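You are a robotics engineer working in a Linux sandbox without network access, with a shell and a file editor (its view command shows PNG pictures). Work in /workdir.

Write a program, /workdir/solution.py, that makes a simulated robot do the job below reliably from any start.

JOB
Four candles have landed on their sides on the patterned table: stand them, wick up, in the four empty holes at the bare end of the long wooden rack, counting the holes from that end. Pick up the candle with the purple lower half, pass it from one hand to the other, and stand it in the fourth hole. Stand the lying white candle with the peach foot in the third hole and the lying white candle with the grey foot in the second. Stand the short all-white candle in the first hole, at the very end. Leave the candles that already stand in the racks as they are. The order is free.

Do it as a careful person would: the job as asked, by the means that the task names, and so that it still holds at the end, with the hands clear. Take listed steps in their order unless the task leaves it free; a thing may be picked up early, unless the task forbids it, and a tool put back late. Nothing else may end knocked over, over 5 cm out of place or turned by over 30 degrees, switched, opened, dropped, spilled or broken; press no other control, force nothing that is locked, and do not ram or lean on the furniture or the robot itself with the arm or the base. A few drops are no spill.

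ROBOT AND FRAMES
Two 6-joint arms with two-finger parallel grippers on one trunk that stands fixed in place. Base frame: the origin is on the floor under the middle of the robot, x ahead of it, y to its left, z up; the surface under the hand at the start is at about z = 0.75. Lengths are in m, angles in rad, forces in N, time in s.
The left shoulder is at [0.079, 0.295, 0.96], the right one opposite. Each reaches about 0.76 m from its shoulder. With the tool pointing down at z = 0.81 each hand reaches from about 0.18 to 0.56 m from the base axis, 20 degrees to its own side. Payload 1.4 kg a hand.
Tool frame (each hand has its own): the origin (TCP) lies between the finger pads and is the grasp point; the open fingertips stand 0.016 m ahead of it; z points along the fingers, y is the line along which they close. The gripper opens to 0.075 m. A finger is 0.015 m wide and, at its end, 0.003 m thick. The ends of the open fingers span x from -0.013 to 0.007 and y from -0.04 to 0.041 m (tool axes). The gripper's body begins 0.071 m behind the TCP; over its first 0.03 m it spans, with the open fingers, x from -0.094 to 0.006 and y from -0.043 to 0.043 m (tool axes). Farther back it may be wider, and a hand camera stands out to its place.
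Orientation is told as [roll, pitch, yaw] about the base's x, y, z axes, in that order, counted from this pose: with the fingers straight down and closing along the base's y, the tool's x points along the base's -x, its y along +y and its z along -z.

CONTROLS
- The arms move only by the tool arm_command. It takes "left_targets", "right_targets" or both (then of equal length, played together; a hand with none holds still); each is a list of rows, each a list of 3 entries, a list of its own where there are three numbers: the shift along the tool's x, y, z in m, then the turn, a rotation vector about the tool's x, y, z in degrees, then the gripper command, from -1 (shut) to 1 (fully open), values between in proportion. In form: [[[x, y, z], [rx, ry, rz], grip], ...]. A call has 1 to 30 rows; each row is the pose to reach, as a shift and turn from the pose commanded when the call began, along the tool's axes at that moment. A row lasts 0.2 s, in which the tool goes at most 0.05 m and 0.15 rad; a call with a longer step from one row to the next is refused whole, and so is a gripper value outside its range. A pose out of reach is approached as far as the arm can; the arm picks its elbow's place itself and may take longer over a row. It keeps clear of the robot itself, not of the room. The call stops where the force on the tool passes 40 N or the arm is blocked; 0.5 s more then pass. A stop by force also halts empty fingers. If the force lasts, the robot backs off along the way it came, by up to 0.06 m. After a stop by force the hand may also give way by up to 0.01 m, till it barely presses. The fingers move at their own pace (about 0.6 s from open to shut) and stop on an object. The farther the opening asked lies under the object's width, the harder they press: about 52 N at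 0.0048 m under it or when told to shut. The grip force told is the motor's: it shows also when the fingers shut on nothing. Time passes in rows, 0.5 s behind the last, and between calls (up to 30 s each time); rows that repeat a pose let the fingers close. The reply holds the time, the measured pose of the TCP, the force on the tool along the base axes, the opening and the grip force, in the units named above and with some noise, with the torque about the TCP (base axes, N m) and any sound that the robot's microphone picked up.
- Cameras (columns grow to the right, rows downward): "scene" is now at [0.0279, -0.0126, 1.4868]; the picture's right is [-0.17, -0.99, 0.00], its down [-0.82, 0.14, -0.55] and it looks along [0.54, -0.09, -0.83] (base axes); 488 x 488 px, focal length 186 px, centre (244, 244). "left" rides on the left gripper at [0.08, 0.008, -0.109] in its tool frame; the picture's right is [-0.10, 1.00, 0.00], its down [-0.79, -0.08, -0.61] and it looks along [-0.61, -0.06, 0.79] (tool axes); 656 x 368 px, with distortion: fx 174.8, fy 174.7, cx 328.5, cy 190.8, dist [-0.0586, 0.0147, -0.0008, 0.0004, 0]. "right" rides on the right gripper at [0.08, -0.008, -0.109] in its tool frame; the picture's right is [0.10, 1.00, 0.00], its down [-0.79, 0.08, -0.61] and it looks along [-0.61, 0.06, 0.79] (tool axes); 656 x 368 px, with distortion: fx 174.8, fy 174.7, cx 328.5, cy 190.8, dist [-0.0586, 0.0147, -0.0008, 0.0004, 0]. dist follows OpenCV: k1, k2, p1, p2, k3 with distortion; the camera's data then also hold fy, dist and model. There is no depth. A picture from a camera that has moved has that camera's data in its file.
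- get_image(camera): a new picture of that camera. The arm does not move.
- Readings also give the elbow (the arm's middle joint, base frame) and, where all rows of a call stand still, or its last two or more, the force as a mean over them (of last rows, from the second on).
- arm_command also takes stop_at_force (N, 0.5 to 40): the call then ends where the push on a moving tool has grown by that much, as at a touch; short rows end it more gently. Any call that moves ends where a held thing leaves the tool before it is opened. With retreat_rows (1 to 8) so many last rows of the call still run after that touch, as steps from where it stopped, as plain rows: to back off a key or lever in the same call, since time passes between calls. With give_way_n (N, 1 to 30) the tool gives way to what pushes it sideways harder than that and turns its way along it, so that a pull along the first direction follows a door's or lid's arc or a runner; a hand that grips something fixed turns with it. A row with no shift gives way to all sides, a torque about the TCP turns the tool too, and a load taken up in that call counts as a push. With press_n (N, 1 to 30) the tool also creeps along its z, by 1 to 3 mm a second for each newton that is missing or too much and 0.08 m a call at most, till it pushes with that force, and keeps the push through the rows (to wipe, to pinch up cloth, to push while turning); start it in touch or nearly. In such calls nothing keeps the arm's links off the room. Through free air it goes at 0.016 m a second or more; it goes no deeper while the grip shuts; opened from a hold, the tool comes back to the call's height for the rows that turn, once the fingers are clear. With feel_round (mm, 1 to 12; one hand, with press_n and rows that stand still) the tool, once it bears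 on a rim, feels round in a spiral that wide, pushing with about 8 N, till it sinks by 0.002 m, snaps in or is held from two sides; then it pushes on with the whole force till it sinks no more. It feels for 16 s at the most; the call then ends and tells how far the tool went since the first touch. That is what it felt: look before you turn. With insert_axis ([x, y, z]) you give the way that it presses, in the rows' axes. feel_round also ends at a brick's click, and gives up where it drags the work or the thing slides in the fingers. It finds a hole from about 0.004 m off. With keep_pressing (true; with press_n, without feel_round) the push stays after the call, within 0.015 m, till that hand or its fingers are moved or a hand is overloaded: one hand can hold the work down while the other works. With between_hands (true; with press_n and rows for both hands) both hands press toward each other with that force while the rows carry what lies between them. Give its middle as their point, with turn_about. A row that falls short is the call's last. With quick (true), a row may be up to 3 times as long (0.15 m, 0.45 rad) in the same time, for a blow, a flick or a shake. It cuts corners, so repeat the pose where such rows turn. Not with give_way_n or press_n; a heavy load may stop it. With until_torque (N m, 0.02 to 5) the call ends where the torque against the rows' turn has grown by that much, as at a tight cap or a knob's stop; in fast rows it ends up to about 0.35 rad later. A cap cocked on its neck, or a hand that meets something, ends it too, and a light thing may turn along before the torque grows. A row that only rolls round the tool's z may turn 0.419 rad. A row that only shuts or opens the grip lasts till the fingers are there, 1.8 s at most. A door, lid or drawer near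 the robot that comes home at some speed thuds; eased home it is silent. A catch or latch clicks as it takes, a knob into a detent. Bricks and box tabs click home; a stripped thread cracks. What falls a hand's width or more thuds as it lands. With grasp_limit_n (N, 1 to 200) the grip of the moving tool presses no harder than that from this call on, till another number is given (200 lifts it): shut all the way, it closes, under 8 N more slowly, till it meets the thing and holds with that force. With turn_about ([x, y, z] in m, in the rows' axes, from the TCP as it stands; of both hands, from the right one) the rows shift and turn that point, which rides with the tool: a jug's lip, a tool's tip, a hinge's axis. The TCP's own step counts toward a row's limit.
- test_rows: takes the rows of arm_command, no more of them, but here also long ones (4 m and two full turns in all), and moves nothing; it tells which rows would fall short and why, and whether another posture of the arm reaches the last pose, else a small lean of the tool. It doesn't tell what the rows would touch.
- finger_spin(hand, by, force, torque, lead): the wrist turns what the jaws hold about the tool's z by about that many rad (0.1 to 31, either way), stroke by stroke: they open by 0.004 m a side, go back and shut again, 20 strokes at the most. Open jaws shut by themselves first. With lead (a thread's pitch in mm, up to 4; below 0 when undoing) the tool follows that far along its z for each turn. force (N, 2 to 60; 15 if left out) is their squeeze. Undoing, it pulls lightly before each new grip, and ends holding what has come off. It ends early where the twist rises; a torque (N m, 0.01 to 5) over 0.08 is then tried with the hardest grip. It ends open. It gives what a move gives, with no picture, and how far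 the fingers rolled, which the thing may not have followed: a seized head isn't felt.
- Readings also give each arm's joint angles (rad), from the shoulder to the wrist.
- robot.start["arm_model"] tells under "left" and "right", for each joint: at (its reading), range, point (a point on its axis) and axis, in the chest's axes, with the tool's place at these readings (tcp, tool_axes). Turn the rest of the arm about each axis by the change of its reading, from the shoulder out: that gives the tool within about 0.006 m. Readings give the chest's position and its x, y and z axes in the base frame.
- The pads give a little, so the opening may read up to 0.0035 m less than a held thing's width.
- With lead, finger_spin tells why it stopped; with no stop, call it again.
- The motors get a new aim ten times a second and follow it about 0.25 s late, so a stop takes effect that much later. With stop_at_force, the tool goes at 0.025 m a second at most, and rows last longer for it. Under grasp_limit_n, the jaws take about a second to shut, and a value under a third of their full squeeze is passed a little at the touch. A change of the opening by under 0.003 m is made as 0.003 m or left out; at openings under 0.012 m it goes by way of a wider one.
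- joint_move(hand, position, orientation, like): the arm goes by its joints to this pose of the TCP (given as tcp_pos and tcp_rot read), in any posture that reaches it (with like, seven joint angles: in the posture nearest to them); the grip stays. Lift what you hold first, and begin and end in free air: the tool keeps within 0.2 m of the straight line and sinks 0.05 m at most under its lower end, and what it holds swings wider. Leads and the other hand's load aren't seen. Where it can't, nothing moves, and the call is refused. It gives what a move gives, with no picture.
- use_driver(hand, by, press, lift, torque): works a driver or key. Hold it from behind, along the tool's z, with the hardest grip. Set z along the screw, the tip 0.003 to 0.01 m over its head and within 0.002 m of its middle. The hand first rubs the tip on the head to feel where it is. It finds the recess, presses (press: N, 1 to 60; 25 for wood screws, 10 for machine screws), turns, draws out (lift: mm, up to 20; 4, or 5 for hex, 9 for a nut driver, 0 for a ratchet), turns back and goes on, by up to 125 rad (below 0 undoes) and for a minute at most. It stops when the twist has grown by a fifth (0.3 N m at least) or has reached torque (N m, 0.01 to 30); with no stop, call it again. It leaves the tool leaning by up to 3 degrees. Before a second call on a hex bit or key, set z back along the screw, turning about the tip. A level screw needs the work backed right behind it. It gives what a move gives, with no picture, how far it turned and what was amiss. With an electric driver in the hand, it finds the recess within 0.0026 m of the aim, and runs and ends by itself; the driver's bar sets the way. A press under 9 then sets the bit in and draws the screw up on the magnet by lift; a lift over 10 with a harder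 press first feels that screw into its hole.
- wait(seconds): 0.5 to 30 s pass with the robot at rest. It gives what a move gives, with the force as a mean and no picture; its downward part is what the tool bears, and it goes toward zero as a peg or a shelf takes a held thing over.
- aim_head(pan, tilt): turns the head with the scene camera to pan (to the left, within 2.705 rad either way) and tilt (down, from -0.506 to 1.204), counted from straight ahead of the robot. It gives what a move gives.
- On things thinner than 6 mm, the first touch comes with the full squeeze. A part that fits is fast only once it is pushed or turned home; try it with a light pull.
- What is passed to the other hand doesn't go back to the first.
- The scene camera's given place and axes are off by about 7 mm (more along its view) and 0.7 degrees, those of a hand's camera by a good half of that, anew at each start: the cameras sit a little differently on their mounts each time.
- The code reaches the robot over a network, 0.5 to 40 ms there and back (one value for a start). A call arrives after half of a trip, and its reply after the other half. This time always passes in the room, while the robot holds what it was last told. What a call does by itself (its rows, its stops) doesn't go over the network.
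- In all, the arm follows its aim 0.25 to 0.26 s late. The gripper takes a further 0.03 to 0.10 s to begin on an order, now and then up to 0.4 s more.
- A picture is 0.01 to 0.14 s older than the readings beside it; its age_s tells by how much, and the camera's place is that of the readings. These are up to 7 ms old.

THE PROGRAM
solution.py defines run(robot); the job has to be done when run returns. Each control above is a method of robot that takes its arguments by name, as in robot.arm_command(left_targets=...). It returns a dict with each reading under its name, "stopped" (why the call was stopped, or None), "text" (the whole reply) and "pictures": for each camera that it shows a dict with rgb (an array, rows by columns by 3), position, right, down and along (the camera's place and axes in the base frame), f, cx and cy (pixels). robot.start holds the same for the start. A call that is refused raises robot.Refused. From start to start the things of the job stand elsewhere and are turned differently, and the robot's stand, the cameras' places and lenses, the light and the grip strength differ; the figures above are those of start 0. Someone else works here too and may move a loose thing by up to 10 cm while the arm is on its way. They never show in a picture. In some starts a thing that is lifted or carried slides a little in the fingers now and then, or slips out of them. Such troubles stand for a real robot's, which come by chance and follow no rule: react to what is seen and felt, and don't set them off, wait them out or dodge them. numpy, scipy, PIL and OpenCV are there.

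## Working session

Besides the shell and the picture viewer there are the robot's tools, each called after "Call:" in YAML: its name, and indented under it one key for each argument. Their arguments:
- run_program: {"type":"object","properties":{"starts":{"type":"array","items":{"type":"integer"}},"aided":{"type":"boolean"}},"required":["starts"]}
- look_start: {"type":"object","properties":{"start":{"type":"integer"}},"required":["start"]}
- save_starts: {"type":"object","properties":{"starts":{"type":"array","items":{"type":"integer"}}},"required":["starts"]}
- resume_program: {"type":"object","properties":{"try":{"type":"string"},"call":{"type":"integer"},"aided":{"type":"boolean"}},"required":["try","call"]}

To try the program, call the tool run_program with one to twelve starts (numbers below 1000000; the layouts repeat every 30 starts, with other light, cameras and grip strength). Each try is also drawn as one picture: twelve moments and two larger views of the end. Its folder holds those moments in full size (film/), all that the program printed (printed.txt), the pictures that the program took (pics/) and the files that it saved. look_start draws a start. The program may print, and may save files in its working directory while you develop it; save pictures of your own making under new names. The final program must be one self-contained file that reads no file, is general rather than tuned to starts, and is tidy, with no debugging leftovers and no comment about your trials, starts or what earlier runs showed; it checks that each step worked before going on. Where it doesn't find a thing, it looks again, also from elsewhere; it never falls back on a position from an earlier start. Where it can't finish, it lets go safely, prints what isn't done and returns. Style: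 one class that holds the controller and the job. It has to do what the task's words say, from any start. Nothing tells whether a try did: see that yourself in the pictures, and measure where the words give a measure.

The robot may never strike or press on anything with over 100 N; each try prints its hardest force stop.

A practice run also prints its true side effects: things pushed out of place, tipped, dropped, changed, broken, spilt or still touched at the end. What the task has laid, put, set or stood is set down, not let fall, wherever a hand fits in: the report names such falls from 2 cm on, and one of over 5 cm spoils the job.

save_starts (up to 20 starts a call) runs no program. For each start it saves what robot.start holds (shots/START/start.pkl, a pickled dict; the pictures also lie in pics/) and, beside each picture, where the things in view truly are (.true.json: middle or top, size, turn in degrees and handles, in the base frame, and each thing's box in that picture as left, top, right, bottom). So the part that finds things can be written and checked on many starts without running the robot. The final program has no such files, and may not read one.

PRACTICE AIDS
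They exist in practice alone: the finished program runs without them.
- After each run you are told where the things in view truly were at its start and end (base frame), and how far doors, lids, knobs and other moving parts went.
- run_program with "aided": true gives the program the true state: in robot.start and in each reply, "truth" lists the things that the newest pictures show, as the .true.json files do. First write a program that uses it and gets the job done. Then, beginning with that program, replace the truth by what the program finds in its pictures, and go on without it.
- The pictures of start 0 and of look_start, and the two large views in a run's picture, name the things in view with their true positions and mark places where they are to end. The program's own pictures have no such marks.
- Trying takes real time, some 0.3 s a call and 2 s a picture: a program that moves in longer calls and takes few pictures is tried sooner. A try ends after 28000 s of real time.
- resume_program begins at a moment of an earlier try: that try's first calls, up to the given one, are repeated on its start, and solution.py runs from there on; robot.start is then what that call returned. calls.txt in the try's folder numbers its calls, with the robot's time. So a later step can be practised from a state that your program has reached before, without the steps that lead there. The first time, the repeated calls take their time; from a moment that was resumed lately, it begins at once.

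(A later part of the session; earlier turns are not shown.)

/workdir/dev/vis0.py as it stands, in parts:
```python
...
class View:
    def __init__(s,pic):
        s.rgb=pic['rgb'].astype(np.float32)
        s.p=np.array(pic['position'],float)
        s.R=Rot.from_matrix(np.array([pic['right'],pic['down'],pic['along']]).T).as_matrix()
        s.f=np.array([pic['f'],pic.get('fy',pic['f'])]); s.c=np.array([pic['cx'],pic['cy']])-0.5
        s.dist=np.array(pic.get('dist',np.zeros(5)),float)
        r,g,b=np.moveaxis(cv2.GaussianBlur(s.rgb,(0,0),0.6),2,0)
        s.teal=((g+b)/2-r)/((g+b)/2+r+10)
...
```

View /workdir/v/a.png

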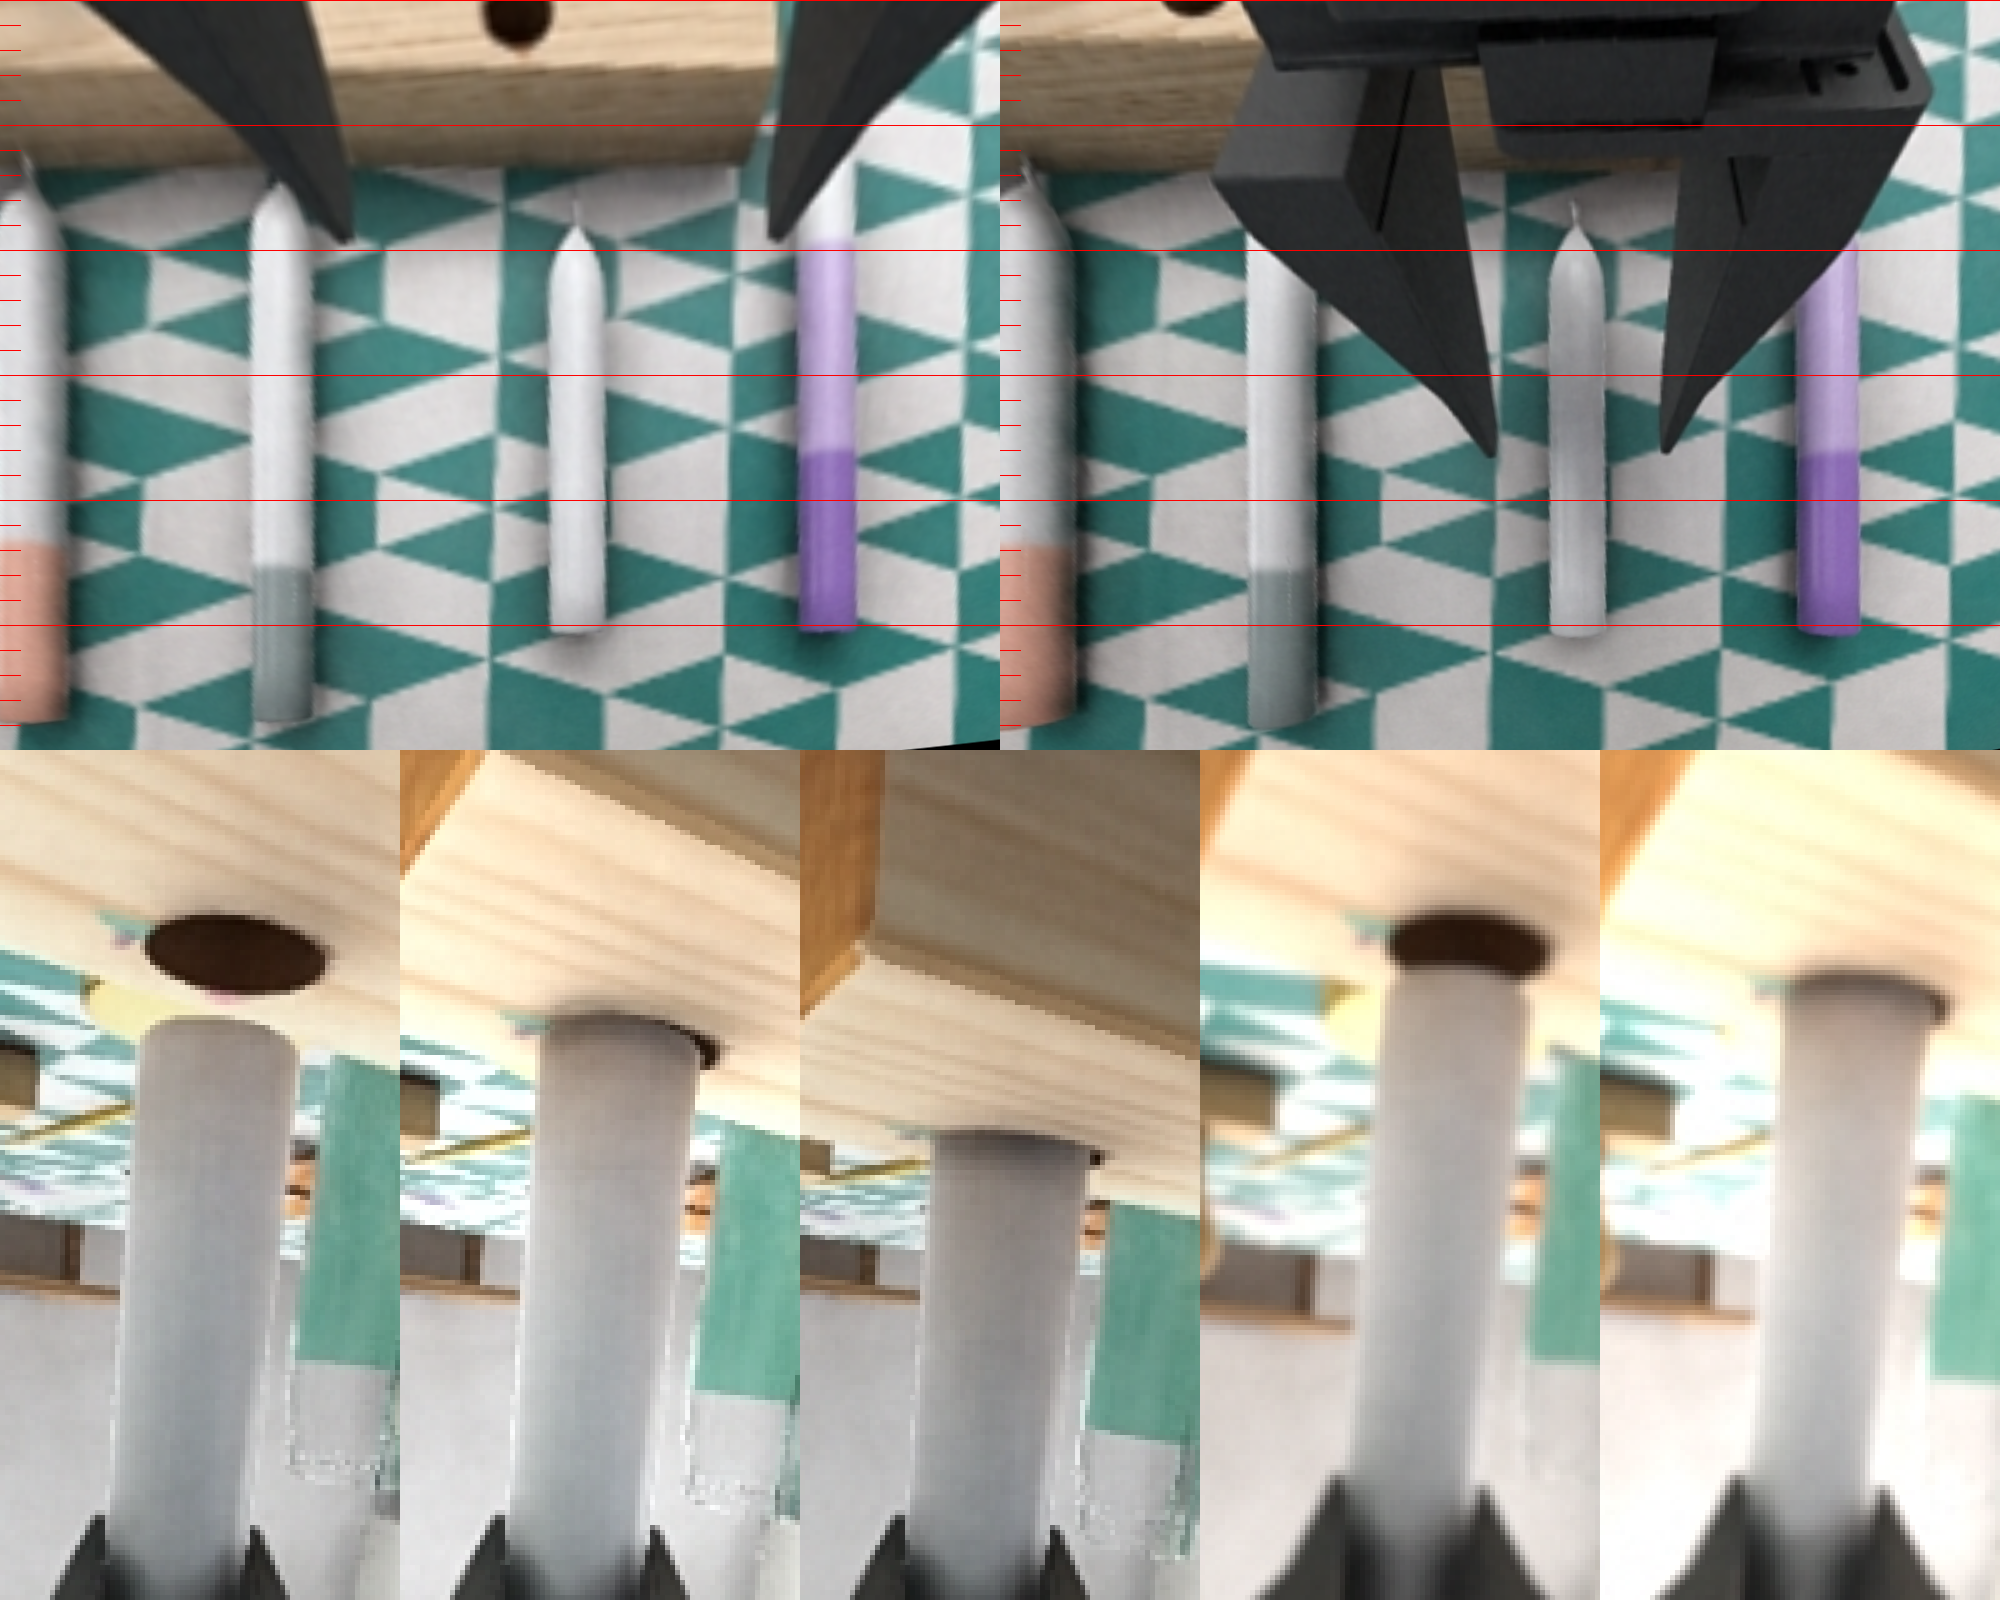

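```bash
cd /workdir; df -h . | tail -1; cat > dev/p1_vision.py <<'E'
"""Stands four fallen candles in the four end holes of a wooden rack.

The head camera maps the patterned tablecloth once. Every picture of a hand camera is then
registered against that map (near the rack: against the rack), which tells where the hand truly
is. All poses are (position, rotation matrix) in the frame of that map unless they are called
readings or commands. A candle's pose is (middle of its foot, unit vector from foot to wick).
"""
import itertools
from types import SimpleNamespace

import cv2
import numpy as np
from scipy import ndimage
from scipy.spatial.transform import Rotation

TABLE_Z = 0.75
UP = np.array([0.0, 0.0, 1.0])
FINGERS_DOWN = np.diag([-1.0, 1.0, -1.0])
SIDE = {"left": 1, "right": -1}
OTHER = {"left": "right", "right": "left"}

# Candles: length of the wax, colour bands as (colour, upper end) and hole, counted from 0.
RADIUS = 0.011
TIP_LENGTH = 0.024
CANDLES = {
    "short": SimpleNamespace(length=0.162, bands=[], hole=0),
    "grey": SimpleNamespace(length=0.214, bands=[("grey", 0.062)], hole=1),
    "peach": SimpleNamespace(length=0.214, bands=[("peach", 0.071)], hole=2),
    "purple": SimpleNamespace(length=0.216, bands=[("purple", 0.072), ("lilac", 0.156)], hole=3),
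}

# The rack's frame: origin on its top face, in the middle beside the first hole; x runs along it.
RACK_HEIGHT = 0.047
RACK_HALF_WIDTH = 0.035
RACK_END = -0.039
RACK_TOP_Z = TABLE_Z + RACK_HEIGHT
HOLE_RADIUS = 0.012
HOLE_DEPTH = 0.024
HOLE_PITCH = 0.05
HOLE_STAGGER = 0.015

# The part of the table that is mapped, and the size of the map's cells.
MAP_FROM = np.array([0.1, -0.7])
MAP_TO = np.array([1.1, 0.7])
CELL = 0.002


# ---------------------------------------------------------------- geometry

def turn(vector):
    return Rotation.from_rotvec(vector).as_matrix()


def turn_vector(matrix):
    return Rotation.from_matrix(matrix).as_rotvec()


def norm(v):
    return np.sqrt(np.sum(np.square(v), axis=-1))


def unit(v):
    return v / np.maximum(norm(v), 1e-9)[..., None]


def dot(a, b):
    return np.sum(a * b, axis=-1)


def level(yaw):
    """The horizontal unit vector(s) at this heading."""
    return np.stack([np.cos(yaw), np.sin(yaw), np.zeros_like(yaw)], -1)


def heading(v):
    return np.arctan2(v[1], v[0])


def ramp(x, zero, one):
    return np.clip((x - zero) / (one - zero), 0, 1)


def segment_distance(points, a, b):
    t = np.clip(dot(points - a, b - a) / dot(b - a, b - a), 0, 1)
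    return norm(points - a - t[..., None] * (b - a))


def box_distance(points, low, high):
    out = np.maximum(np.subtract(low, points), np.subtract(points, high))
    return norm(np.maximum(out, 0)) + np.minimum(out.max(-1), 0)


def climb(score, start, steps, rounds=4):
    """Pattern search for the highest batch score, halving the steps each round."""
    moves = np.array(list(itertools.product((0, -1, 1), repeat=len(start)))) * steps
    best = np.array(start, float)
    for halving in range(rounds):
        for _ in range(6):
            values = score(best + moves / 2 ** halving)
            k = int(np.argmax(values))
            best = best + moves[k] / 2 ** halving
            if k == 0:
                break
    return best, float(values[k])


# ---------------------------------------------------------------- pictures

def sample(image, pixels):
    """Bilinear look-up at (column, row) places; zero outside the image."""
    shape = pixels.shape[:-1]
    count = int(np.prod(shape))
    flat = np.zeros((count // 1024 * 1024 + 1024, 2), np.float32)
    flat[:count] = np.clip(pixels.reshape(-1, 2), -9, 9999)
    out = cv2.remap(image, flat.reshape(-1, 1024, 2), None, cv2.INTER_LINEAR)
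    return out.reshape((-1,) + image.shape[2:])[:count].reshape(shape + image.shape[2:])


def make_view(picture):
    axes = np.array([picture["right"], picture["down"], picture["along"]]).T
    rgb = cv2.GaussianBlur(picture["rgb"].astype(np.float32), (0, 0), 0.6)
    return SimpleNamespace(
        rgb=rgb, p=np.array(picture["position"], float), R=Rotation.from_matrix(axes).as_matrix(),
        focal=np.array([picture["f"], picture.get("fy", picture["f"])]),
        centre=np.array([picture["cx"], picture["cy"]]) - 0.5,
        dist=np.array(picture.get("dist", np.zeros(5)), float),
        free=np.pad(np.ones(np.subtract(rgb.shape[:2], 4), np.float32), 2))


def project(view, points):
    q = (points - view.p) @ view.R
    x, y = np.moveaxis(np.clip(q[..., :2] / np.maximum(q[..., 2:], 1e-3), -4, 4), -1, 0)
    k1, k2, p1, p2, k3 = view.dist
    r2 = x * x + y * y
    k = 1 + r2 * (k1 + r2 * (k2 + r2 * k3))
    bent = np.stack([x * k + 2 * p1 * x * y + p2 * (r2 + 2 * x * x),
                     y * k + p1 * (r2 + 2 * y * y) + 2 * p2 * x * y], -1)
    return bent * view.focal + view.centre


def camera_rays(view, pixels):
    bent = ((pixels - view.centre) / view.focal).reshape(-1, 1, 2)
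    xy = cv2.undistortPointsIter(bent, np.eye(3), view.dist, None, None, (3, 30, 1e-9))[:, 0]
    return unit(np.c_[xy, np.ones(len(xy))])


def hide(view, corners, margin):
    """Marks the convex body with these corners as blocking the view."""
    hull = cv2.convexHull(np.round(project(view, corners)).astype(np.int32))
    cv2.fillConvexPoly(view.free, hull, 0)
    cv2.polylines(view.free, [hull], True, 0, 2 * margin + 1)


def table_pixels(view, reach):
    """Every other pixel that looks at the table within reach, with its ray in camera axes."""
    rows, columns = view.free.shape
    pixels = np.mgrid[0:columns:2, 0:rows:2].reshape(2, -1).T
    rays = camera_rays(view, pixels)
    fall = -(rays @ view.R[2])
    keep = (fall > max(0.2, (view.p[2] - TABLE_Z) / reach)) & (view.free[pixels[:, 1], pixels[:, 0]] > 0)
    return pixels[keep], rays[keep]


def tealness(rgb):
    cool = (rgb[..., 1] + rgb[..., 2]) / 2
    return (cool - rgb[..., 0]) / (cool + rgb[..., 0] + 10)


def balance(view, reach):
    """Takes the cloth's white and teal as the picture's colour references."""
    pixels, _ = table_pixels(view, reach)
    if len(pixels) < 200:
        pixels = np.argwhere(view.free > 0)[::5, ::-1]
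    teal, light = tealness(view.rgb), view.rgb.mean(2)
    lit = light > 0.25 * np.percentile(light, 90)
    near_teal = cv2.dilate(((teal > 0.1) & lit).astype(np.uint8), np.ones((13, 13))) > 0
    on_cloth = (near_teal & lit)[pixels[:, 1], pixels[:, 0]]
    if on_cloth.sum() > 100:
        pixels = pixels[on_cloth]
    colours = view.rgb[pixels[:, 1], pixels[:, 0]]
    darkest = colours.min(1)
    view.white = np.median(colours[darkest >= np.percentile(darkest, 80)], axis=0) + 1
    view.colour = (view.rgb * (200 / view.white)).astype(np.float32)
    view.full_teal = max(0.08, np.percentile(tealness(colours * (200 / view.white)), 90))


def shades(view, colour):
    """Lightness (white is 1), teal (the cloth's is 1), and the red and blue cast against green."""
    r, g, b = np.moveaxis(colour + 5, -1, 0)
    return SimpleNamespace(light=colour.mean(-1) / 200, teal=tealness(colour) / view.full_teal,
                           red=(r - g) / (r + g), blue=(b - g) / (b + g))


def woodness(s):
    return ramp(-s.blue, 0.015, 0.04) * ramp(s.red, -0.02, 0.0) * ramp(s.red + s.blue, 0.06, 0.02)


# ---------------------------------------------------------------- the cloth

def cloth_pattern(view):
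    """The pattern (0 white, 1 teal) and where the picture has the cloth's colours at all."""
    s = shades(view, view.colour)
    fits = (s.light > 0.25) & (s.light + s.teal > 0.5) & (s.teal > -0.15) & (s.teal < 1.6)
    return np.clip(s.teal, 0, 1).astype(np.float32), fits & (np.abs(s.blue) < 0.06)


def plane_grid(low, high, z, cell):
    x, y = np.meshgrid(np.arange(low[0], high[0], cell), np.arange(low[1], high[1], cell))
    return np.stack([x, y, np.full_like(x, z)], -1)


def map_cloth(view):
    """The pattern, its slopes and its validity over the table, from blurred to sharp."""
    pixels = project(view, plane_grid(MAP_FROM, MAP_TO, TABLE_Z, CELL))
    pattern, fits = cloth_pattern(view)
    pattern, fits = sample(pattern, pixels), sample(fits.astype(np.float32), pixels) > 0.99
    valid = fits.copy()
    for tone in (pattern > 0.7, pattern < 0.3):
        valid &= ndimage.distance_transform_edt(~(fits & tone)) * CELL < 0.025
    layers = []
    for blur in (3.0, 1.7, 0.8):
        smooth = cv2.GaussianBlur(pattern, (0, 0), blur)
        dy, dx = np.gradient(smooth, CELL)
        layers.append(np.dstack([smooth, dx, dy, valid]).astype(np.float32))
    return layers


def register_on_cloth(view, cloth, pivot, spread):
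    """Corrects the view's pose by the pattern, trying turns of up to spread degrees about the
    pivot. Leaves the view alone and returns False if the pattern doesn't match."""
    pixels, rays = table_pixels(view, 0.6)
    pattern, fits = cloth_pattern(view)
    keep = cv2.erode(fits.astype(np.uint8), np.ones((5, 5)))[pixels[:, 1], pixels[:, 0]] > 0
    if keep.sum() < 1500:
        return False
    rays, seen = rays[keep], pattern[pixels[keep, 1], pixels[keep, 0]]
    few = slice(None, None, len(rays) // 1500)

    def look_up(p, R, part, layer):
        d = rays[part] @ R.T
        d *= (TABLE_Z - p[2]) / np.minimum(d[:, 2:], -0.02)
        return sample(cloth[layer], ((p + d)[:, :2] - MAP_FROM) / CELL), d

    def match(pose, layer):
        m, _ = look_up(*pose, few, layer)
        return np.mean(m[:, 3] * (m[:, 0] - 0.45) * (seen[few] - 0.45))

    def refine(pose, part, layers):
        p, R = pose
        for layer in layers:
            m, d = look_up(p, R, part, layer)
            error = m[:, 0] - seen[part]
            slope = np.c_[m[:, 1:3], dot(m[:, 1:3], d[:, :2]) / max(p[2] - TABLE_Z, 0.01)]
            J = np.c_[slope, np.cross(d, slope)]
            weight = (m[:, 3] > 0.99) / (1 + (error / 0.35) ** 2) ** 2
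            normal = J.T @ (J * weight[:, None]) + np.diag([1e3] * 3 + [10] * 3)
            step = -1.3 * np.linalg.solve(normal, J.T @ (weight * error))
            p, R = p + step[:3], turn(step[3:]) @ R
        return p, R

    angles = np.radians(np.arange(-spread, spread + 1, 2))
    turns = turn(list(itertools.product(angles, repeat=3)))
    guesses = [(pivot + Q @ (view.p - pivot), Q @ view.R) for Q in turns]
    guesses.sort(key=lambda pose: -match(pose, 0))
    guesses = [refine(pose, few, [0] * 6 + [1] * 4) for pose in guesses[:spread + 2]]
    p, R = refine(max(guesses, key=lambda pose: match(pose, 2)), slice(None), [1] * 2 + [2] * 8)
    m, _ = look_up(p, R, slice(None), 2)
    valid = m[:, 3] > 0.99
    view.match = np.corrcoef(m[valid, 0], seen[valid])[0, 1] if valid.sum() > 1000 else 0
    if not view.match > 0.75:
        return False
    view.p, view.R = p, R
    return True


# ---------------------------------------------------------------- candles in pictures

def colour_misfit(name, s, body_light):
    """0 where the shades could be this colour of wax, up to 1 where they cannot."""
    tinted = ramp(np.abs(s.blue), 0.03, 0.06) + ramp(s.red, 0.035, 0.07)
    darker = s.light / body_light
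    if name == "white":
        misfit = tinted + ramp(s.teal, 0.15, 0.5) + ramp(darker, 0.8, 0.55)
    elif name == "grey":
        misfit = tinted + ramp(s.teal, 0.45, 0.75) + ramp(darker, 0.82, 0.95)
    elif name == "peach":
        misfit = ramp(s.red + 0.5 * s.blue, 0.05, 0.015) + ramp(s.blue, 0.0, 0.04)
    elif name == "lilac":
        misfit = ramp(s.blue, 0.05, 0.015) + ramp(s.red, 0.015, -0.01) + ramp(s.red - s.blue, 0, 0.04)
    else:
        misfit = ramp(s.blue, 0.15, 0.08) + ramp(s.red, 0.04, 0.0) + ramp(s.red - s.blue, 0, 0.04)
    return np.minimum(misfit + ramp(s.light, 0.3, 0.2), 1)


def candle_score(view, name, foot, axis, upto=None, colour_weight=1.0):
    """How well each of a batch of poses fits the picture: outline contrast less wrong colour.
    What is hidden counts for nothing. About 0.3 is a clear match, below 0.1 none."""
    kind = CANDLES[name]
    foot, axis = np.atleast_2d(foot)[:, None], np.atleast_2d(axis)[:, None]
    along = np.arange(0.003, upto or kind.length, 0.004)
    into_tip = ramp(along, kind.length - TIP_LENGTH, kind.length)
    radius = (RADIUS * (1 - into_tip ** 2.2))[:, None]
    offset = view.p - foot
    height = dot(offset, axis)[..., None]
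    toward, distance = unit(offset - height * axis), norm(offset - height * axis)[..., None]
    across = np.cross(axis, toward)
    middle = foot + along[:, None] * axis
    pixel = np.maximum((middle - view.p) @ view.R[:, 2], 0.02)[..., None] / view.focal[0]

    def contrast(inner, outer):
        a, b = project(view, inner), project(view, outer)
        first, second = sample(view.colour, a), sample(view.colour, b)
        step = norm(first - second) / (norm(first + second) / 2 + 40)
        return (step / (step + 0.1) - 0.3) * sample(view.free, a) * sample(view.free, b)

    tangent = middle + toward * radius ** 2 / distance
    half = radius * np.sqrt(np.maximum(1 - (radius / distance) ** 2, 0))
    total = 0
    for side in (across, -across):
        total += contrast(tangent + side * (half - pixel), tangent + side * (half + pixel)).sum(1) / 2
    angles = np.linspace(-1, 1, 7)[:, None]
    rim = foot + (RADIUS - 0.0005) * (np.sin(angles) * across + np.cos(angles) * toward * np.sign(height))
    total += contrast(rim + axis * pixel[:, :1], rim - axis * pixel[:, :1]).sum(1) * 0.6

    inside = project(view, middle + np.array([-0.5, 0, 0.5])[:, None, None, None] * across * radius)
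    colours, free = sample(view.colour, inside), sample(view.free, inside)
    body = along > (kind.bands[0][1] if kind.bands else 0)
    body_light = (colours.mean(-1) * free)[..., body].sum((0, 2)) / 200 + 0.9
    body_light /= free[..., body].sum((0, 2)) + 1
    lower = 0
    for colour, upper in kind.bands + [("white", kind.length)]:
        band = (along > lower) & (along <= upper)
        misfit = colour_misfit(colour, shades(view, colours[:, :, band]), body_light[:, None])
        total -= colour_weight * (misfit * free[..., band]).mean(0).sum(1)
        lower = upper
    return total / len(along)


def fit_lying(view, name, foot, axis):
    """The best-fitting pose of a lying candle close to the given one, and its score."""
    half = CANDLES[name].length / 2
    middle = np.r_[(foot + half * axis)[:2], TABLE_Z + RADIUS]
    yaw = heading(axis)

    def pose(x):
        axes = level(yaw + x[:, 2])
        return middle + x[:, :1] * level(yaw) + x[:, 1:2] * level(yaw + np.pi / 2) - half * axes, axes

    def score(x):
        return candle_score(view, name, *pose(x))

    best, _ = climb(score, np.zeros(3), [0.006, 0.003, 0.03], 2)
    slides = best + np.outer(np.arange(-0.02, 0.02, 0.001), [1, 0, 0])
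    best, value = climb(score, slides[np.argmax(score(slides))], [0.001, 0.001, 0.01], 3)
    foot, axis = pose(best[None])
    return SimpleNamespace(foot=foot[0], axis=axis[0], score=value)


def find_lying(view, name, low, high, taken=()):
    """Searches a rectangle of the table for a lying candle, away from the segments taken."""
    kind, cell = CANDLES[name], 0.003
    low, high = np.subtract(low, 0.12), np.add(high, 0.12)
    grid = plane_grid(low, high, TABLE_Z + RADIUS, cell)
    pixels = project(view, grid)
    s, free = shades(view, sample(view.colour, pixels)), sample(view.free, pixels)
    blocked = sum(segment_distance(grid, *ends) < RADIUS for ends in taken)
    bands = kind.bands + [("white", kind.length - 0.008)]
    fits = [((0.3 - colour_misfit(colour, s, 0.95) - blocked) * free).astype(np.float32) for colour, _ in bands]
    beside = (np.clip(s.teal, 0, 1) * free).astype(np.float32)
    size = int(kind.length / 2 / cell) + 3
    offsets = plane_grid([-size] * 2, [size + 0.5] * 2, 0, 1.0) * cell
    best, best_yaw = np.full(free.shape, -np.inf), np.zeros(free.shape)
    for yaw in np.radians(np.arange(0, 360 if kind.bands else 180, 4)):
        along = offsets @ level(yaw) + kind.length / 2
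        across = np.abs(offsets @ level(yaw + np.pi / 2))
        flanks = ((along > 0) & (along < kind.length) & (np.abs(across - 0.02) < 0.004)).astype(np.float32)
        core = ramp(across, 0.008, 0.005) * (along > 0) * (along <= bands[-1][1])
        value, lower = 0.25 * np.minimum(cv2.filter2D(beside, -1, flanks / flanks.sum()), 0.4), 0
        for fit, (_, upper) in zip(fits, bands):
            value += cv2.filter2D(fit, -1, (core * (along > lower) * (along <= upper) / core.sum()))
            lower = upper
        best_yaw[value > best] = yaw
        best = np.maximum(best, value)
    best[box_distance(grid[..., :2], low + 0.12, high - 0.12) > 0] = -np.inf
    found = []
    for _ in range(4):
        peak = np.unravel_index(np.argmax(best), best.shape)
        for axis in (level(best_yaw[peak]), -level(best_yaw[peak])):
            fit = fit_lying(view, name, grid[peak] - axis * kind.length / 2, axis)
            middle = fit.foot + fit.axis * kind.length / 2
            if any(segment_distance(middle, *ends) < RADIUS for ends in taken):
                fit.score = -1
            found.append(fit)
        best[norm(grid - grid[peak]) < 0.02] = -np.inf
    view.found = found
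    return max(found, key=lambda fit: fit.score)


E
cat > dev/t_lying.py <<'E'
import sys,pickle,json,time
exec(open('dev/p1_vision.py').read())
np.set_printoptions(precision=3,suppress=True,linewidth=200)
TN={'short':'short candle','grey':'grey dipped candle','peach':'peach dipped candle','purple':'lilac dipped candle'}
for s in range(20):
    d=pickle.load(open(f'shots/{s}/start.pkl','rb'))
    T={}
    for c in ['scene','left','right']:
        for t in json.load(open(f'shots/{s}/pics/000_{c}.true.json'))['things']: T[t['name']]=t
    for c in ['scene','left','right']:
        t0=time.time()
        v=make_view(d['pictures'][c])
        if c=='scene': balance(v,1.3); cloth=map_cloth(v); ok=1
        else:
            v.free[165:,190:470]=0
            balance(v,0.6); register_on_cloth(v,cloth,np.array(d[c+'_tcp_pos']),6); ok=v.match
        out=f'{s} {c[0]} {ok:.2f} {v.white.round()} {v.full_teal:.2f} '; taken=[]
        for n in ['purple','peach','grey','short']:
            f=find_lying(v,n,[0.2,-0.5],[0.7,0.5],taken); L=CANDLES[n].length
            if f.score>0.1: taken.append((f.foot,f.foot+L*f.axis))
            t=T[TN[n]]; e=(f.foot-(np.array(t['centre'])-[t['size'][2]/2,0,0]))*1000
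            alt=max([g.score for g in v.found if norm(g.foot+g.axis*L/2-f.foot-f.axis*L/2)>0.04]+[-1]); rev=max([g.score for g in v.found if g.axis@f.axis<-0.9]+[-1])
            out+=f'| {e[0]:4.0f} {e[1]:4.0f} {np.degrees(heading(f.axis)):4.0f} {f.score:.2f} ({alt:.2f},{rev:.2f})'
        print(out,round(time.time()-t0,1))
E
python3 dev/t_lying.py
```

```text
/dev/vda        252G  1.7G   80G   2% /
0 s 1.00 [238. 244. 248.] 0.23 |   -7    0    0 0.28 (-0.25,-0.25)|   -5   -2    1 0.38 (0.04,0.04)|  -14    3   -1 0.41 (0.22,0.22)|   -7    1    0 0.43 (0.24,0.39) 4.4
0 l 0.95 [217. 213. 209.] 0.32 |   -4    2    0 0.24 (-0.03,-0.03)|   -7   -2    0 0.39 (0.26,0.26)|   -8   -0    1 0.38 (0.10,0.28)|  -29    1    1 0.34 (-1.00,0.31) 4.3
0 r 0.96 [255. 255. 255.] 0.28 |   65 -119  114 0.08 (0.05,0.05)|   -8    6   -0 0.30 (0.04,0.04)|  -14   -6    5 0.30 (0.12,0.15)|   -4   -1    6 0.29 (0.24,0.28) 4.4
1 s 1.00 [239. 237. 235.] 0.21 |   -2   14    2 0.34 (-1.00,-0.23)|    2   16    0 0.40 (0.07,0.07)|   -3   12    1 0.40 (-0.14,0.14)|    4   17    0 0.42 (0.05,0.37) 4.3
1 l 0.94 [207. 207. 207.] 0.32 |    1   17    0 0.29 (0.06,-0.06)|   -1   17    0 0.46 (0.29,0.29)|   -2   16    0 0.46 (0.32,0.32)|    2   17    0 0.40 (0.19,0.36) 4.4
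1 r 0.96 [228. 218. 208.] 0.31 |    1   16    0 0.25 (0.09,0.09)|  253 -198 -179 0.25 (0.23,0.23)|  196  214 -111 0.05 (0.05,0.05)|  -22  139   -3 0.20 (0.13,0.19) 4.5
2 s 1.00 [209. 218. 216.] 0.19 |    6    2   -1 0.28 (-0.17,-0.25)|   14    6   -2 0.36 (0.07,-0.03)|    5    1   -0 0.40 (-0.09,0.16)|    7    2   -0 0.41 (0.09,0.38) 4.5
2 l 0.95 [225. 222. 220.] 0.31 |   11    3   -2 0.17 (0.02,0.02)|   15    2    0 0.30 (0.15,0.15)|    8    3   -1 0.27 (0.15,0.22)|  157   -1  179 0.20 (0.15,0.15) 4.7
2 r 0.93 [223. 226. 230.] 0.34 |   10    2   -1 0.23 (0.08,-0.04)|   14    2    0 0.25 (0.21,0.21)|    6    2    0 0.24 (0.18,0.16)|  -13    2    0 0.31 (0.10,0.27) 4.5
3 s 1.00 [220. 220. 217.] 0.25 |   -8    1   -1 0.37 (-1.00,-0.21)|   -3   -0    0 0.41 (0.08,-0.05)|   -7    0    0 0.46 (0.26,0.18)|   -6    1   -0 0.45 (0.17,0.38) 4.6
3 l 0.97 [234. 228. 225.] 0.32 |   -6    2   -2 0.16 (-0.04,-0.04)|   -3    2   -1 0.31 (0.16,0.16)|  -10    2   -0 0.28 (0.15,0.23)|  137    1  180 0.21 (0.05,0.14) 4.7
3 r 0.95 [256. 256. 255.] 0.26 |   60 -115  114 0.07 (0.07,0.07)|   -6   -4    4 0.26 (0.11,0.03)|   -8   -4    6 0.28 (0.14,0.04)|   -6    3   -0 0.32 (0.27,0.28) 4.6
4 s 1.00 [162. 162. 156.] 0.22 |  -11   19    1 0.36 (-0.19,-0.16)|   -3   22   -1 0.41 (0.07,-0.09)|  -14   18    0 0.42 (-0.11,0.17)|   -5   22   -1 0.43 (0.06,0.39) 4.6
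4 l 0.94 [223. 221. 219.] 0.32 |   -9   22   -1 0.21 (-0.04,-0.03)|   -5   22   -1 0.40 (0.28,0.28)|  -11   21   -0 0.37 (0.05,0.29)|   -7   21   -1 0.33 (0.17,0.27) 4.7
4 r 0.95 [248. 243. 239.] 0.31 |   -9   21   -0 0.20 (0.03,0.02)|   -5   22   -0 0.25 (0.23,0.23)|  337  166   69 0.13 (0.13,0.13)|   -7   21   -1 0.36 (0.27,0.30) 4.6
5 s 1.00 [225. 226. 223.] 0.21 |    4    8   -1 0.39 (-0.26,-0.22)|    7   10    1 0.45 (0.15,0.15)|   -0    9    0 0.44 (-0.10,0.18)|    5    9   -0 0.44 (0.17,0.37) 4.6
5 l 0.94 [214. 207. 206.] 0.32 |    1    7   -1 0.23 (-1.00,-0.01)|    1   13   -1 0.39 (0.26,0.26)|    0   11   -0 0.36 (0.14,0.27)|    2    9   -0 0.33 (0.19,0.28) 4.6
5 r 0.93 [255. 255. 254.] 0.31 |   -0    7   -0 0.29 (-0.01,-0.01)|    1   12    0 0.27 (0.25,0.25)|   -4   11    0 0.29 (0.28,0.28)|    1    8   -0 0.46 (0.05,0.39) 4.7
6 s 1.00 [225. 220. 213.] 0.24 |   -0    7   -1 0.32 (-0.19,-0.23)|    7    6   -1 0.45 (0.04,0.04)|    1    3    0 0.45 (0.22,0.22)|    0    6   -0 0.42 (0.12,0.37) 4.6
6 l 0.97 [225. 222. 222.] 0.32 |    2    7   -1 0.25 (0.10,-0.06)|    5    4   -0 0.41 (0.28,0.28)|   -1    5   -0 0.42 (0.28,0.28)|    3    6   -0 0.38 (0.16,0.32) 4.6
6 r 0.95 [219. 220. 220.] 0.33 |    2    7   -1 0.24 (0.03,0.03)|    4    4    0 0.26 (0.24,0.24)|   97 -675   74 0.02 (0.00,-0.04)|    2    5   -0 0.39 (0.14,0.32) 4.5
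7 s 1.00 [234. 232. 226.] 0.25 |   -4   18    0 0.37 (-1.00,-0.23)|   -3   18    1 0.40 (0.07,0.01)|   -6   18    1 0.47 (-0.04,0.16)|   -5   20    0 0.44 (0.17,0.39) 4.5
7 l 0.94 [218. 219. 221.] 0.33 |   -5   20   -1 0.35 (0.12,-0.17)|   -5   21    0 0.47 (0.29,0.29)|   -6   20    0 0.42 (0.03,0.30)|  -27   19    0 0.33 (-1.00,0.30) 4.5
7 r 0.93 [215. 214. 214.] 0.34 |   -4   19    0 0.32 (0.06,-0.10)|   -5   20    1 0.37 (0.26,0.26)|   -5   19    1 0.34 (0.23,0.23)|   -4   19    0 0.50 (-1.00,0.42) 4.4
8 s 1.00 [244. 246. 246.] 0.24 |   11   -8   -0 0.37 (-1.00,-0.23)|   11   -4    0 0.42 (0.07,-0.01)|    7   -7    1 0.46 (0.17,0.17)|   14   -6    0 0.42 (0.17,0.36) 4.3
8 l 0.96 [225. 218. 217.] 0.33 |   11   -8   -1 0.20 (-0.04,-0.03)|    7   -5    0 0.38 (0.26,0.26)|    6   -5    0 0.37 (0.20,0.27)|  -15   -7    0 0.30 (0.09,0.26) 4.3
8 r 0.95 [252. 253. 255.] 0.32 |   12   -9    1 0.26 (0.07,0.04)|    9   -5    1 0.31 (0.28,0.28)|    5   -6    1 0.32 (0.05,0.21)|   10   -7    1 0.46 (0.03,0.40) 4.4
9 s 1.00 [242. 248. 248.] 0.22 |    2    1   -1 0.32 (-1.00,-0.26)|    6    3   -1 0.42 (0.06,-0.07)|    1   -0    0 0.43 (-0.13,0.17)|    6    3   -1 0.43 (0.16,0.39) 4.2
9 l 0.95 [197. 194. 191.] 0.32 |    2    2   -1 0.17 (-0.02,-0.02)|    2    3   -0 0.36 (0.24,0.24)|    0    2   -0 0.33 (0.15,0.25)|  -22    3   -1 0.27 (0.04,0.23) 4.2
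9 r 0.96 [221. 221. 223.] 0.33 |    3    1   -0 0.25 (0.10,-0.08)|  249 -216 -180 0.24 (0.21,0.21)|  -29  402  -72 0.07 (0.02,-0.21)|   96   32  107 0.15 (0.05,0.14) 4.2
10 s 1.00 [233. 230. 225.] 0.20 |    9   -6   -1 0.12 (-0.19,-0.19)|   14   -7   -0 0.13 (0.08,-0.05)|    8   -7    0 0.43 (0.19,0.16)|    8   -5   -0 0.40 (0.19,0.38) 4.2
10 l 0.94 [226. 218. 214.] 0.30 |  240 -191  149 0.17 (0.10,0.05)|  114  160   82 0.15 (0.09,0.02)|  124  113 -114 0.03 (-0.01,-0.01)|   51  176 -107 0.14 (0.09,0.08) 4.3
10 r 0.94 [243. 244. 246.] 0.32 |   12   -5    0 0.14 (0.05,0.00)|   78  -39   69 0.08 (0.05,0.05)|  183  576 -106 0.16 (0.07,-0.07)|   10  299  107 0.08 (0.04,0.06) 4.2
11 s 1.00 [217. 223. 225.] 0.21 |   -1   12    0 0.32 (-1.00,-0.26)|    1    7    1 0.33 (0.09,-0.04)|   -8    6    1 0.42 (0.18,0.18)|   -3   12    1 0.43 (0.19,0.40) 4.2
11 l 0.95 [250. 248. 247.] 0.32 |    2   14    0 0.23 (0.04,-0.05)|   -1    8    1 0.41 (0.27,0.27)|   -4   10    1 0.38 (0.08,0.29)|    2   12    0 0.32 (0.17,0.28) 4.3
11 r 0.92 [218. 220. 223.] 0.32 |    3   12    3 0.18 (0.04,0.04)|  -11   22   -1 0.24 (0.08,0.04)|   -7    7    3 0.30 (0.14,0.13)|   -2   11    1 0.39 (0.19,0.35) 4.5
12 s 1.00 [254. 256. 255.] 0.24 |  -23   18    0 0.27 (-1.00,-0.21)|   50   26  -69 -0.01 (-0.01,-0.16)|  486 -287 -121 -0.10 (-0.22,-0.22)|   -9   18    0 0.39 (0.27,0.37) 4.8
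12 l 0.97 [207. 200. 200.] 0.32 |   -4   19   -1 0.16 (0.00,-0.03)|   -4   14    0 0.29 (0.14,0.14)|  -11   16   -0 0.28 (0.14,0.21)|  139   18 -180 0.18 (0.09,0.13) 4.9
12 r 0.95 [239. 244. 250.] 0.33 |   -5   18    0 0.23 (0.06,0.06)|   -6   14    0 0.26 (0.23,0.23)|  -12   15    0 0.26 (0.00,0.17)|   -5   16    1 0.38 (0.08,0.31) 4.9
13 s 1.00 [219. 217. 224.] 0.19 |    2  -13   -1 0.31 (-0.28,-0.27)|    2  -14    0 0.38 (0.08,0.01)|   -2  -14    1 0.41 (0.18,0.20)|   -3  -12    0 0.40 (0.17,0.37) 4.8
13 l 0.95 [196. 197. 198.] 0.33 |   -0  -12   -1 0.21 (-1.00,-0.00)|   -2  -11   -0 0.36 (0.24,0.24)|   -2  -12    0 0.34 (0.14,0.26)|  -25  -13    1 0.28 (0.06,0.25) 4.6
13 r 0.91 [230. 228. 229.] 0.33 |    1  -12   -0 0.27 (0.06,-0.08)|    0  -12    1 0.35 (0.27,0.27)|   -1  -11   -0 0.28 (0.13,0.19)|    0  -12    0 0.42 (0.03,0.36) 4.5
14 s 1.00 [219. 218. 217.] 0.23 |    5    2   -0 0.40 (-0.15,-0.21)|   10    5   -0 0.26 (0.09,-0.17)|  515 -482  174 -0.05 (-0.16,-0.05)|    7    4   -1 0.45 (0.28,0.39) 4.4
14 l 0.97 [237. 233. 233.] 0.31 |  148   87 -101 0.08 (0.03,0.02)|    8    6   -0 0.26 (0.09,0.09)|  363 -586  108 0.16 (0.11,0.11)|  106   14 -171 0.08 (0.06,0.02) 4.8
14 r 0.96 [238. 230. 231.] 0.32 |    4    3   -2 0.21 (0.04,0.04)|  249 -213 -180 0.22 (0.22,0.22)|   -4    4    0 0.21 (0.10,0.14)|   78 -258  -73 0.06 (0.06,0.04) 4.9
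15 s 1.00 [232. 231. 227.] 0.22 |    4    5    2 0.31 (-0.19,-0.19)|    9    8   -1 0.42 (0.10,0.10)|    3    4    1 0.45 (0.27,0.19)|    3    7   -0 0.43 (0.18,0.40) 4.8
15 l 0.95 [216. 215. 215.] 0.31 |    6    7   -1 0.21 (-0.01,-0.01)|    9    6   -0 0.37 (0.26,0.26)|    1    7   -0 0.35 (0.09,0.27)|  -20    7   -0 0.30 (0.11,0.26) 5.0
15 r 0.95 [237. 235. 233.] 0.32 |    6    7    0 0.26 (0.04,0.04)|    9    6    0 0.30 (0.28,0.28)|   -0    5    0 0.31 (0.21,0.21)|    7    7    0 0.46 (0.04,0.39) 4.9
16 s 1.00 [247. 247. 248.] 0.24 |   -8   -5    0 0.35 (-1.00,-0.24)|   -7   -7   -0 0.40 (0.06,0.02)|  -15  -10    1 0.41 (0.26,0.17)|   -8   -5    0 0.47 (0.27,0.42) 4.9
16 l 0.97 [220. 226. 231.] 0.32 |   -8   -5   -1 0.18 (-0.01,-0.01)|   -8   -9    1 0.37 (0.25,0.25)|  -13   -7    0 0.34 (0.08,0.27)|  -33   -5   -0 0.29 (0.07,0.25) 5.1
16 r 0.96 [255. 256. 256.] 0.31 |   -6   -3   -3 0.18 (-0.21,-0.06)|  -13    1   -1 0.24 (0.05,0.02)|  -15   -9    4 0.27 (0.12,0.08)|  151   11 -174 0.28 (0.18,0.28) 5.1
17 s 1.00 [239. 241. 238.] 0.20 |  -15    2   -0 0.29 (-0.23,-0.23)|  -12   -5    0 0.37 (0.12,0.05)|  -26   -0   -1 0.37 (0.13,0.13)|  -16    1    0 0.42 (0.17,0.40) 5.1
17 l 0.92 [255. 252. 247.] 0.30 |  -13    4   -2 0.26 (0.05,-0.20)|  -18   -6    0 0.37 (0.07,-0.19)|  -22   -3    0 0.40 (0.22,0.22)|  -17    1    0 0.36 (-1.00,0.34) 5.1
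17 r 0.92 [237. 238. 238.] 0.31 |  -12    1    1 0.30 (0.01,-0.02)|  -43  -81   -5 0.17 (0.04,0.02)|  368  288   52 0.12 (0.11,0.11)|  -16    1   -0 0.33 (0.25,0.31) 5.2
18 s 1.00 [228. 232. 229.] 0.19 |    1    4    1 0.30 (-1.00,-0.27)|    7   -3    1 0.32 (0.07,0.03)|   -1   -3    1 0.40 (0.21,0.13)|    1    4   -0 0.42 (0.09,0.39) 5.1
18 l 0.94 [227. 220. 220.] 0.31 |    5    6   -1 0.23 (-0.04,-0.04)|    5   -2    0 0.38 (0.25,0.25)|   -0    1    0 0.36 (0.06,0.27)|    6    3   -0 0.32 (0.18,0.27) 5.2
18 r 0.90 [255. 255. 255.] 0.30 |   54   21  -79 0.08 (0.05,0.05)|    4   -4    4 0.28 (0.15,0.15)|   -3   -1    2 0.28 (0.12,0.14)|    1    7   -1 0.32 (0.19,0.30) 5.3
19 s 1.00 [254. 256. 256.] 0.21 |  -12    3   -0 -0.04 (-0.08,-0.33)|    9   -1    1 0.15 (0.02,-0.15)|   44  457 -132 -0.03 (-0.04,-0.11)|  179  120 -179 0.37 (0.32,0.33) 5.2
19 l 0.94 [255. 256. 256.] 0.29 |    8    4   -1 0.20 (-0.04,-0.04)|    9    1   -0 0.32 (0.28,0.28)|    4    2   -0 0.34 (0.17,0.30)|  -17    4   -1 0.25 (0.07,0.22) 5.3
19 r 0.93 [226. 223. 224.] 0.33 |    8    4   -0 0.30 (0.10,0.10)|  255 -215 -180 0.29 (0.25,0.25)|    8    2   -0 0.28 (0.05,0.19)|  102  206  108 0.14 (0.11,0.11) 5.1
```

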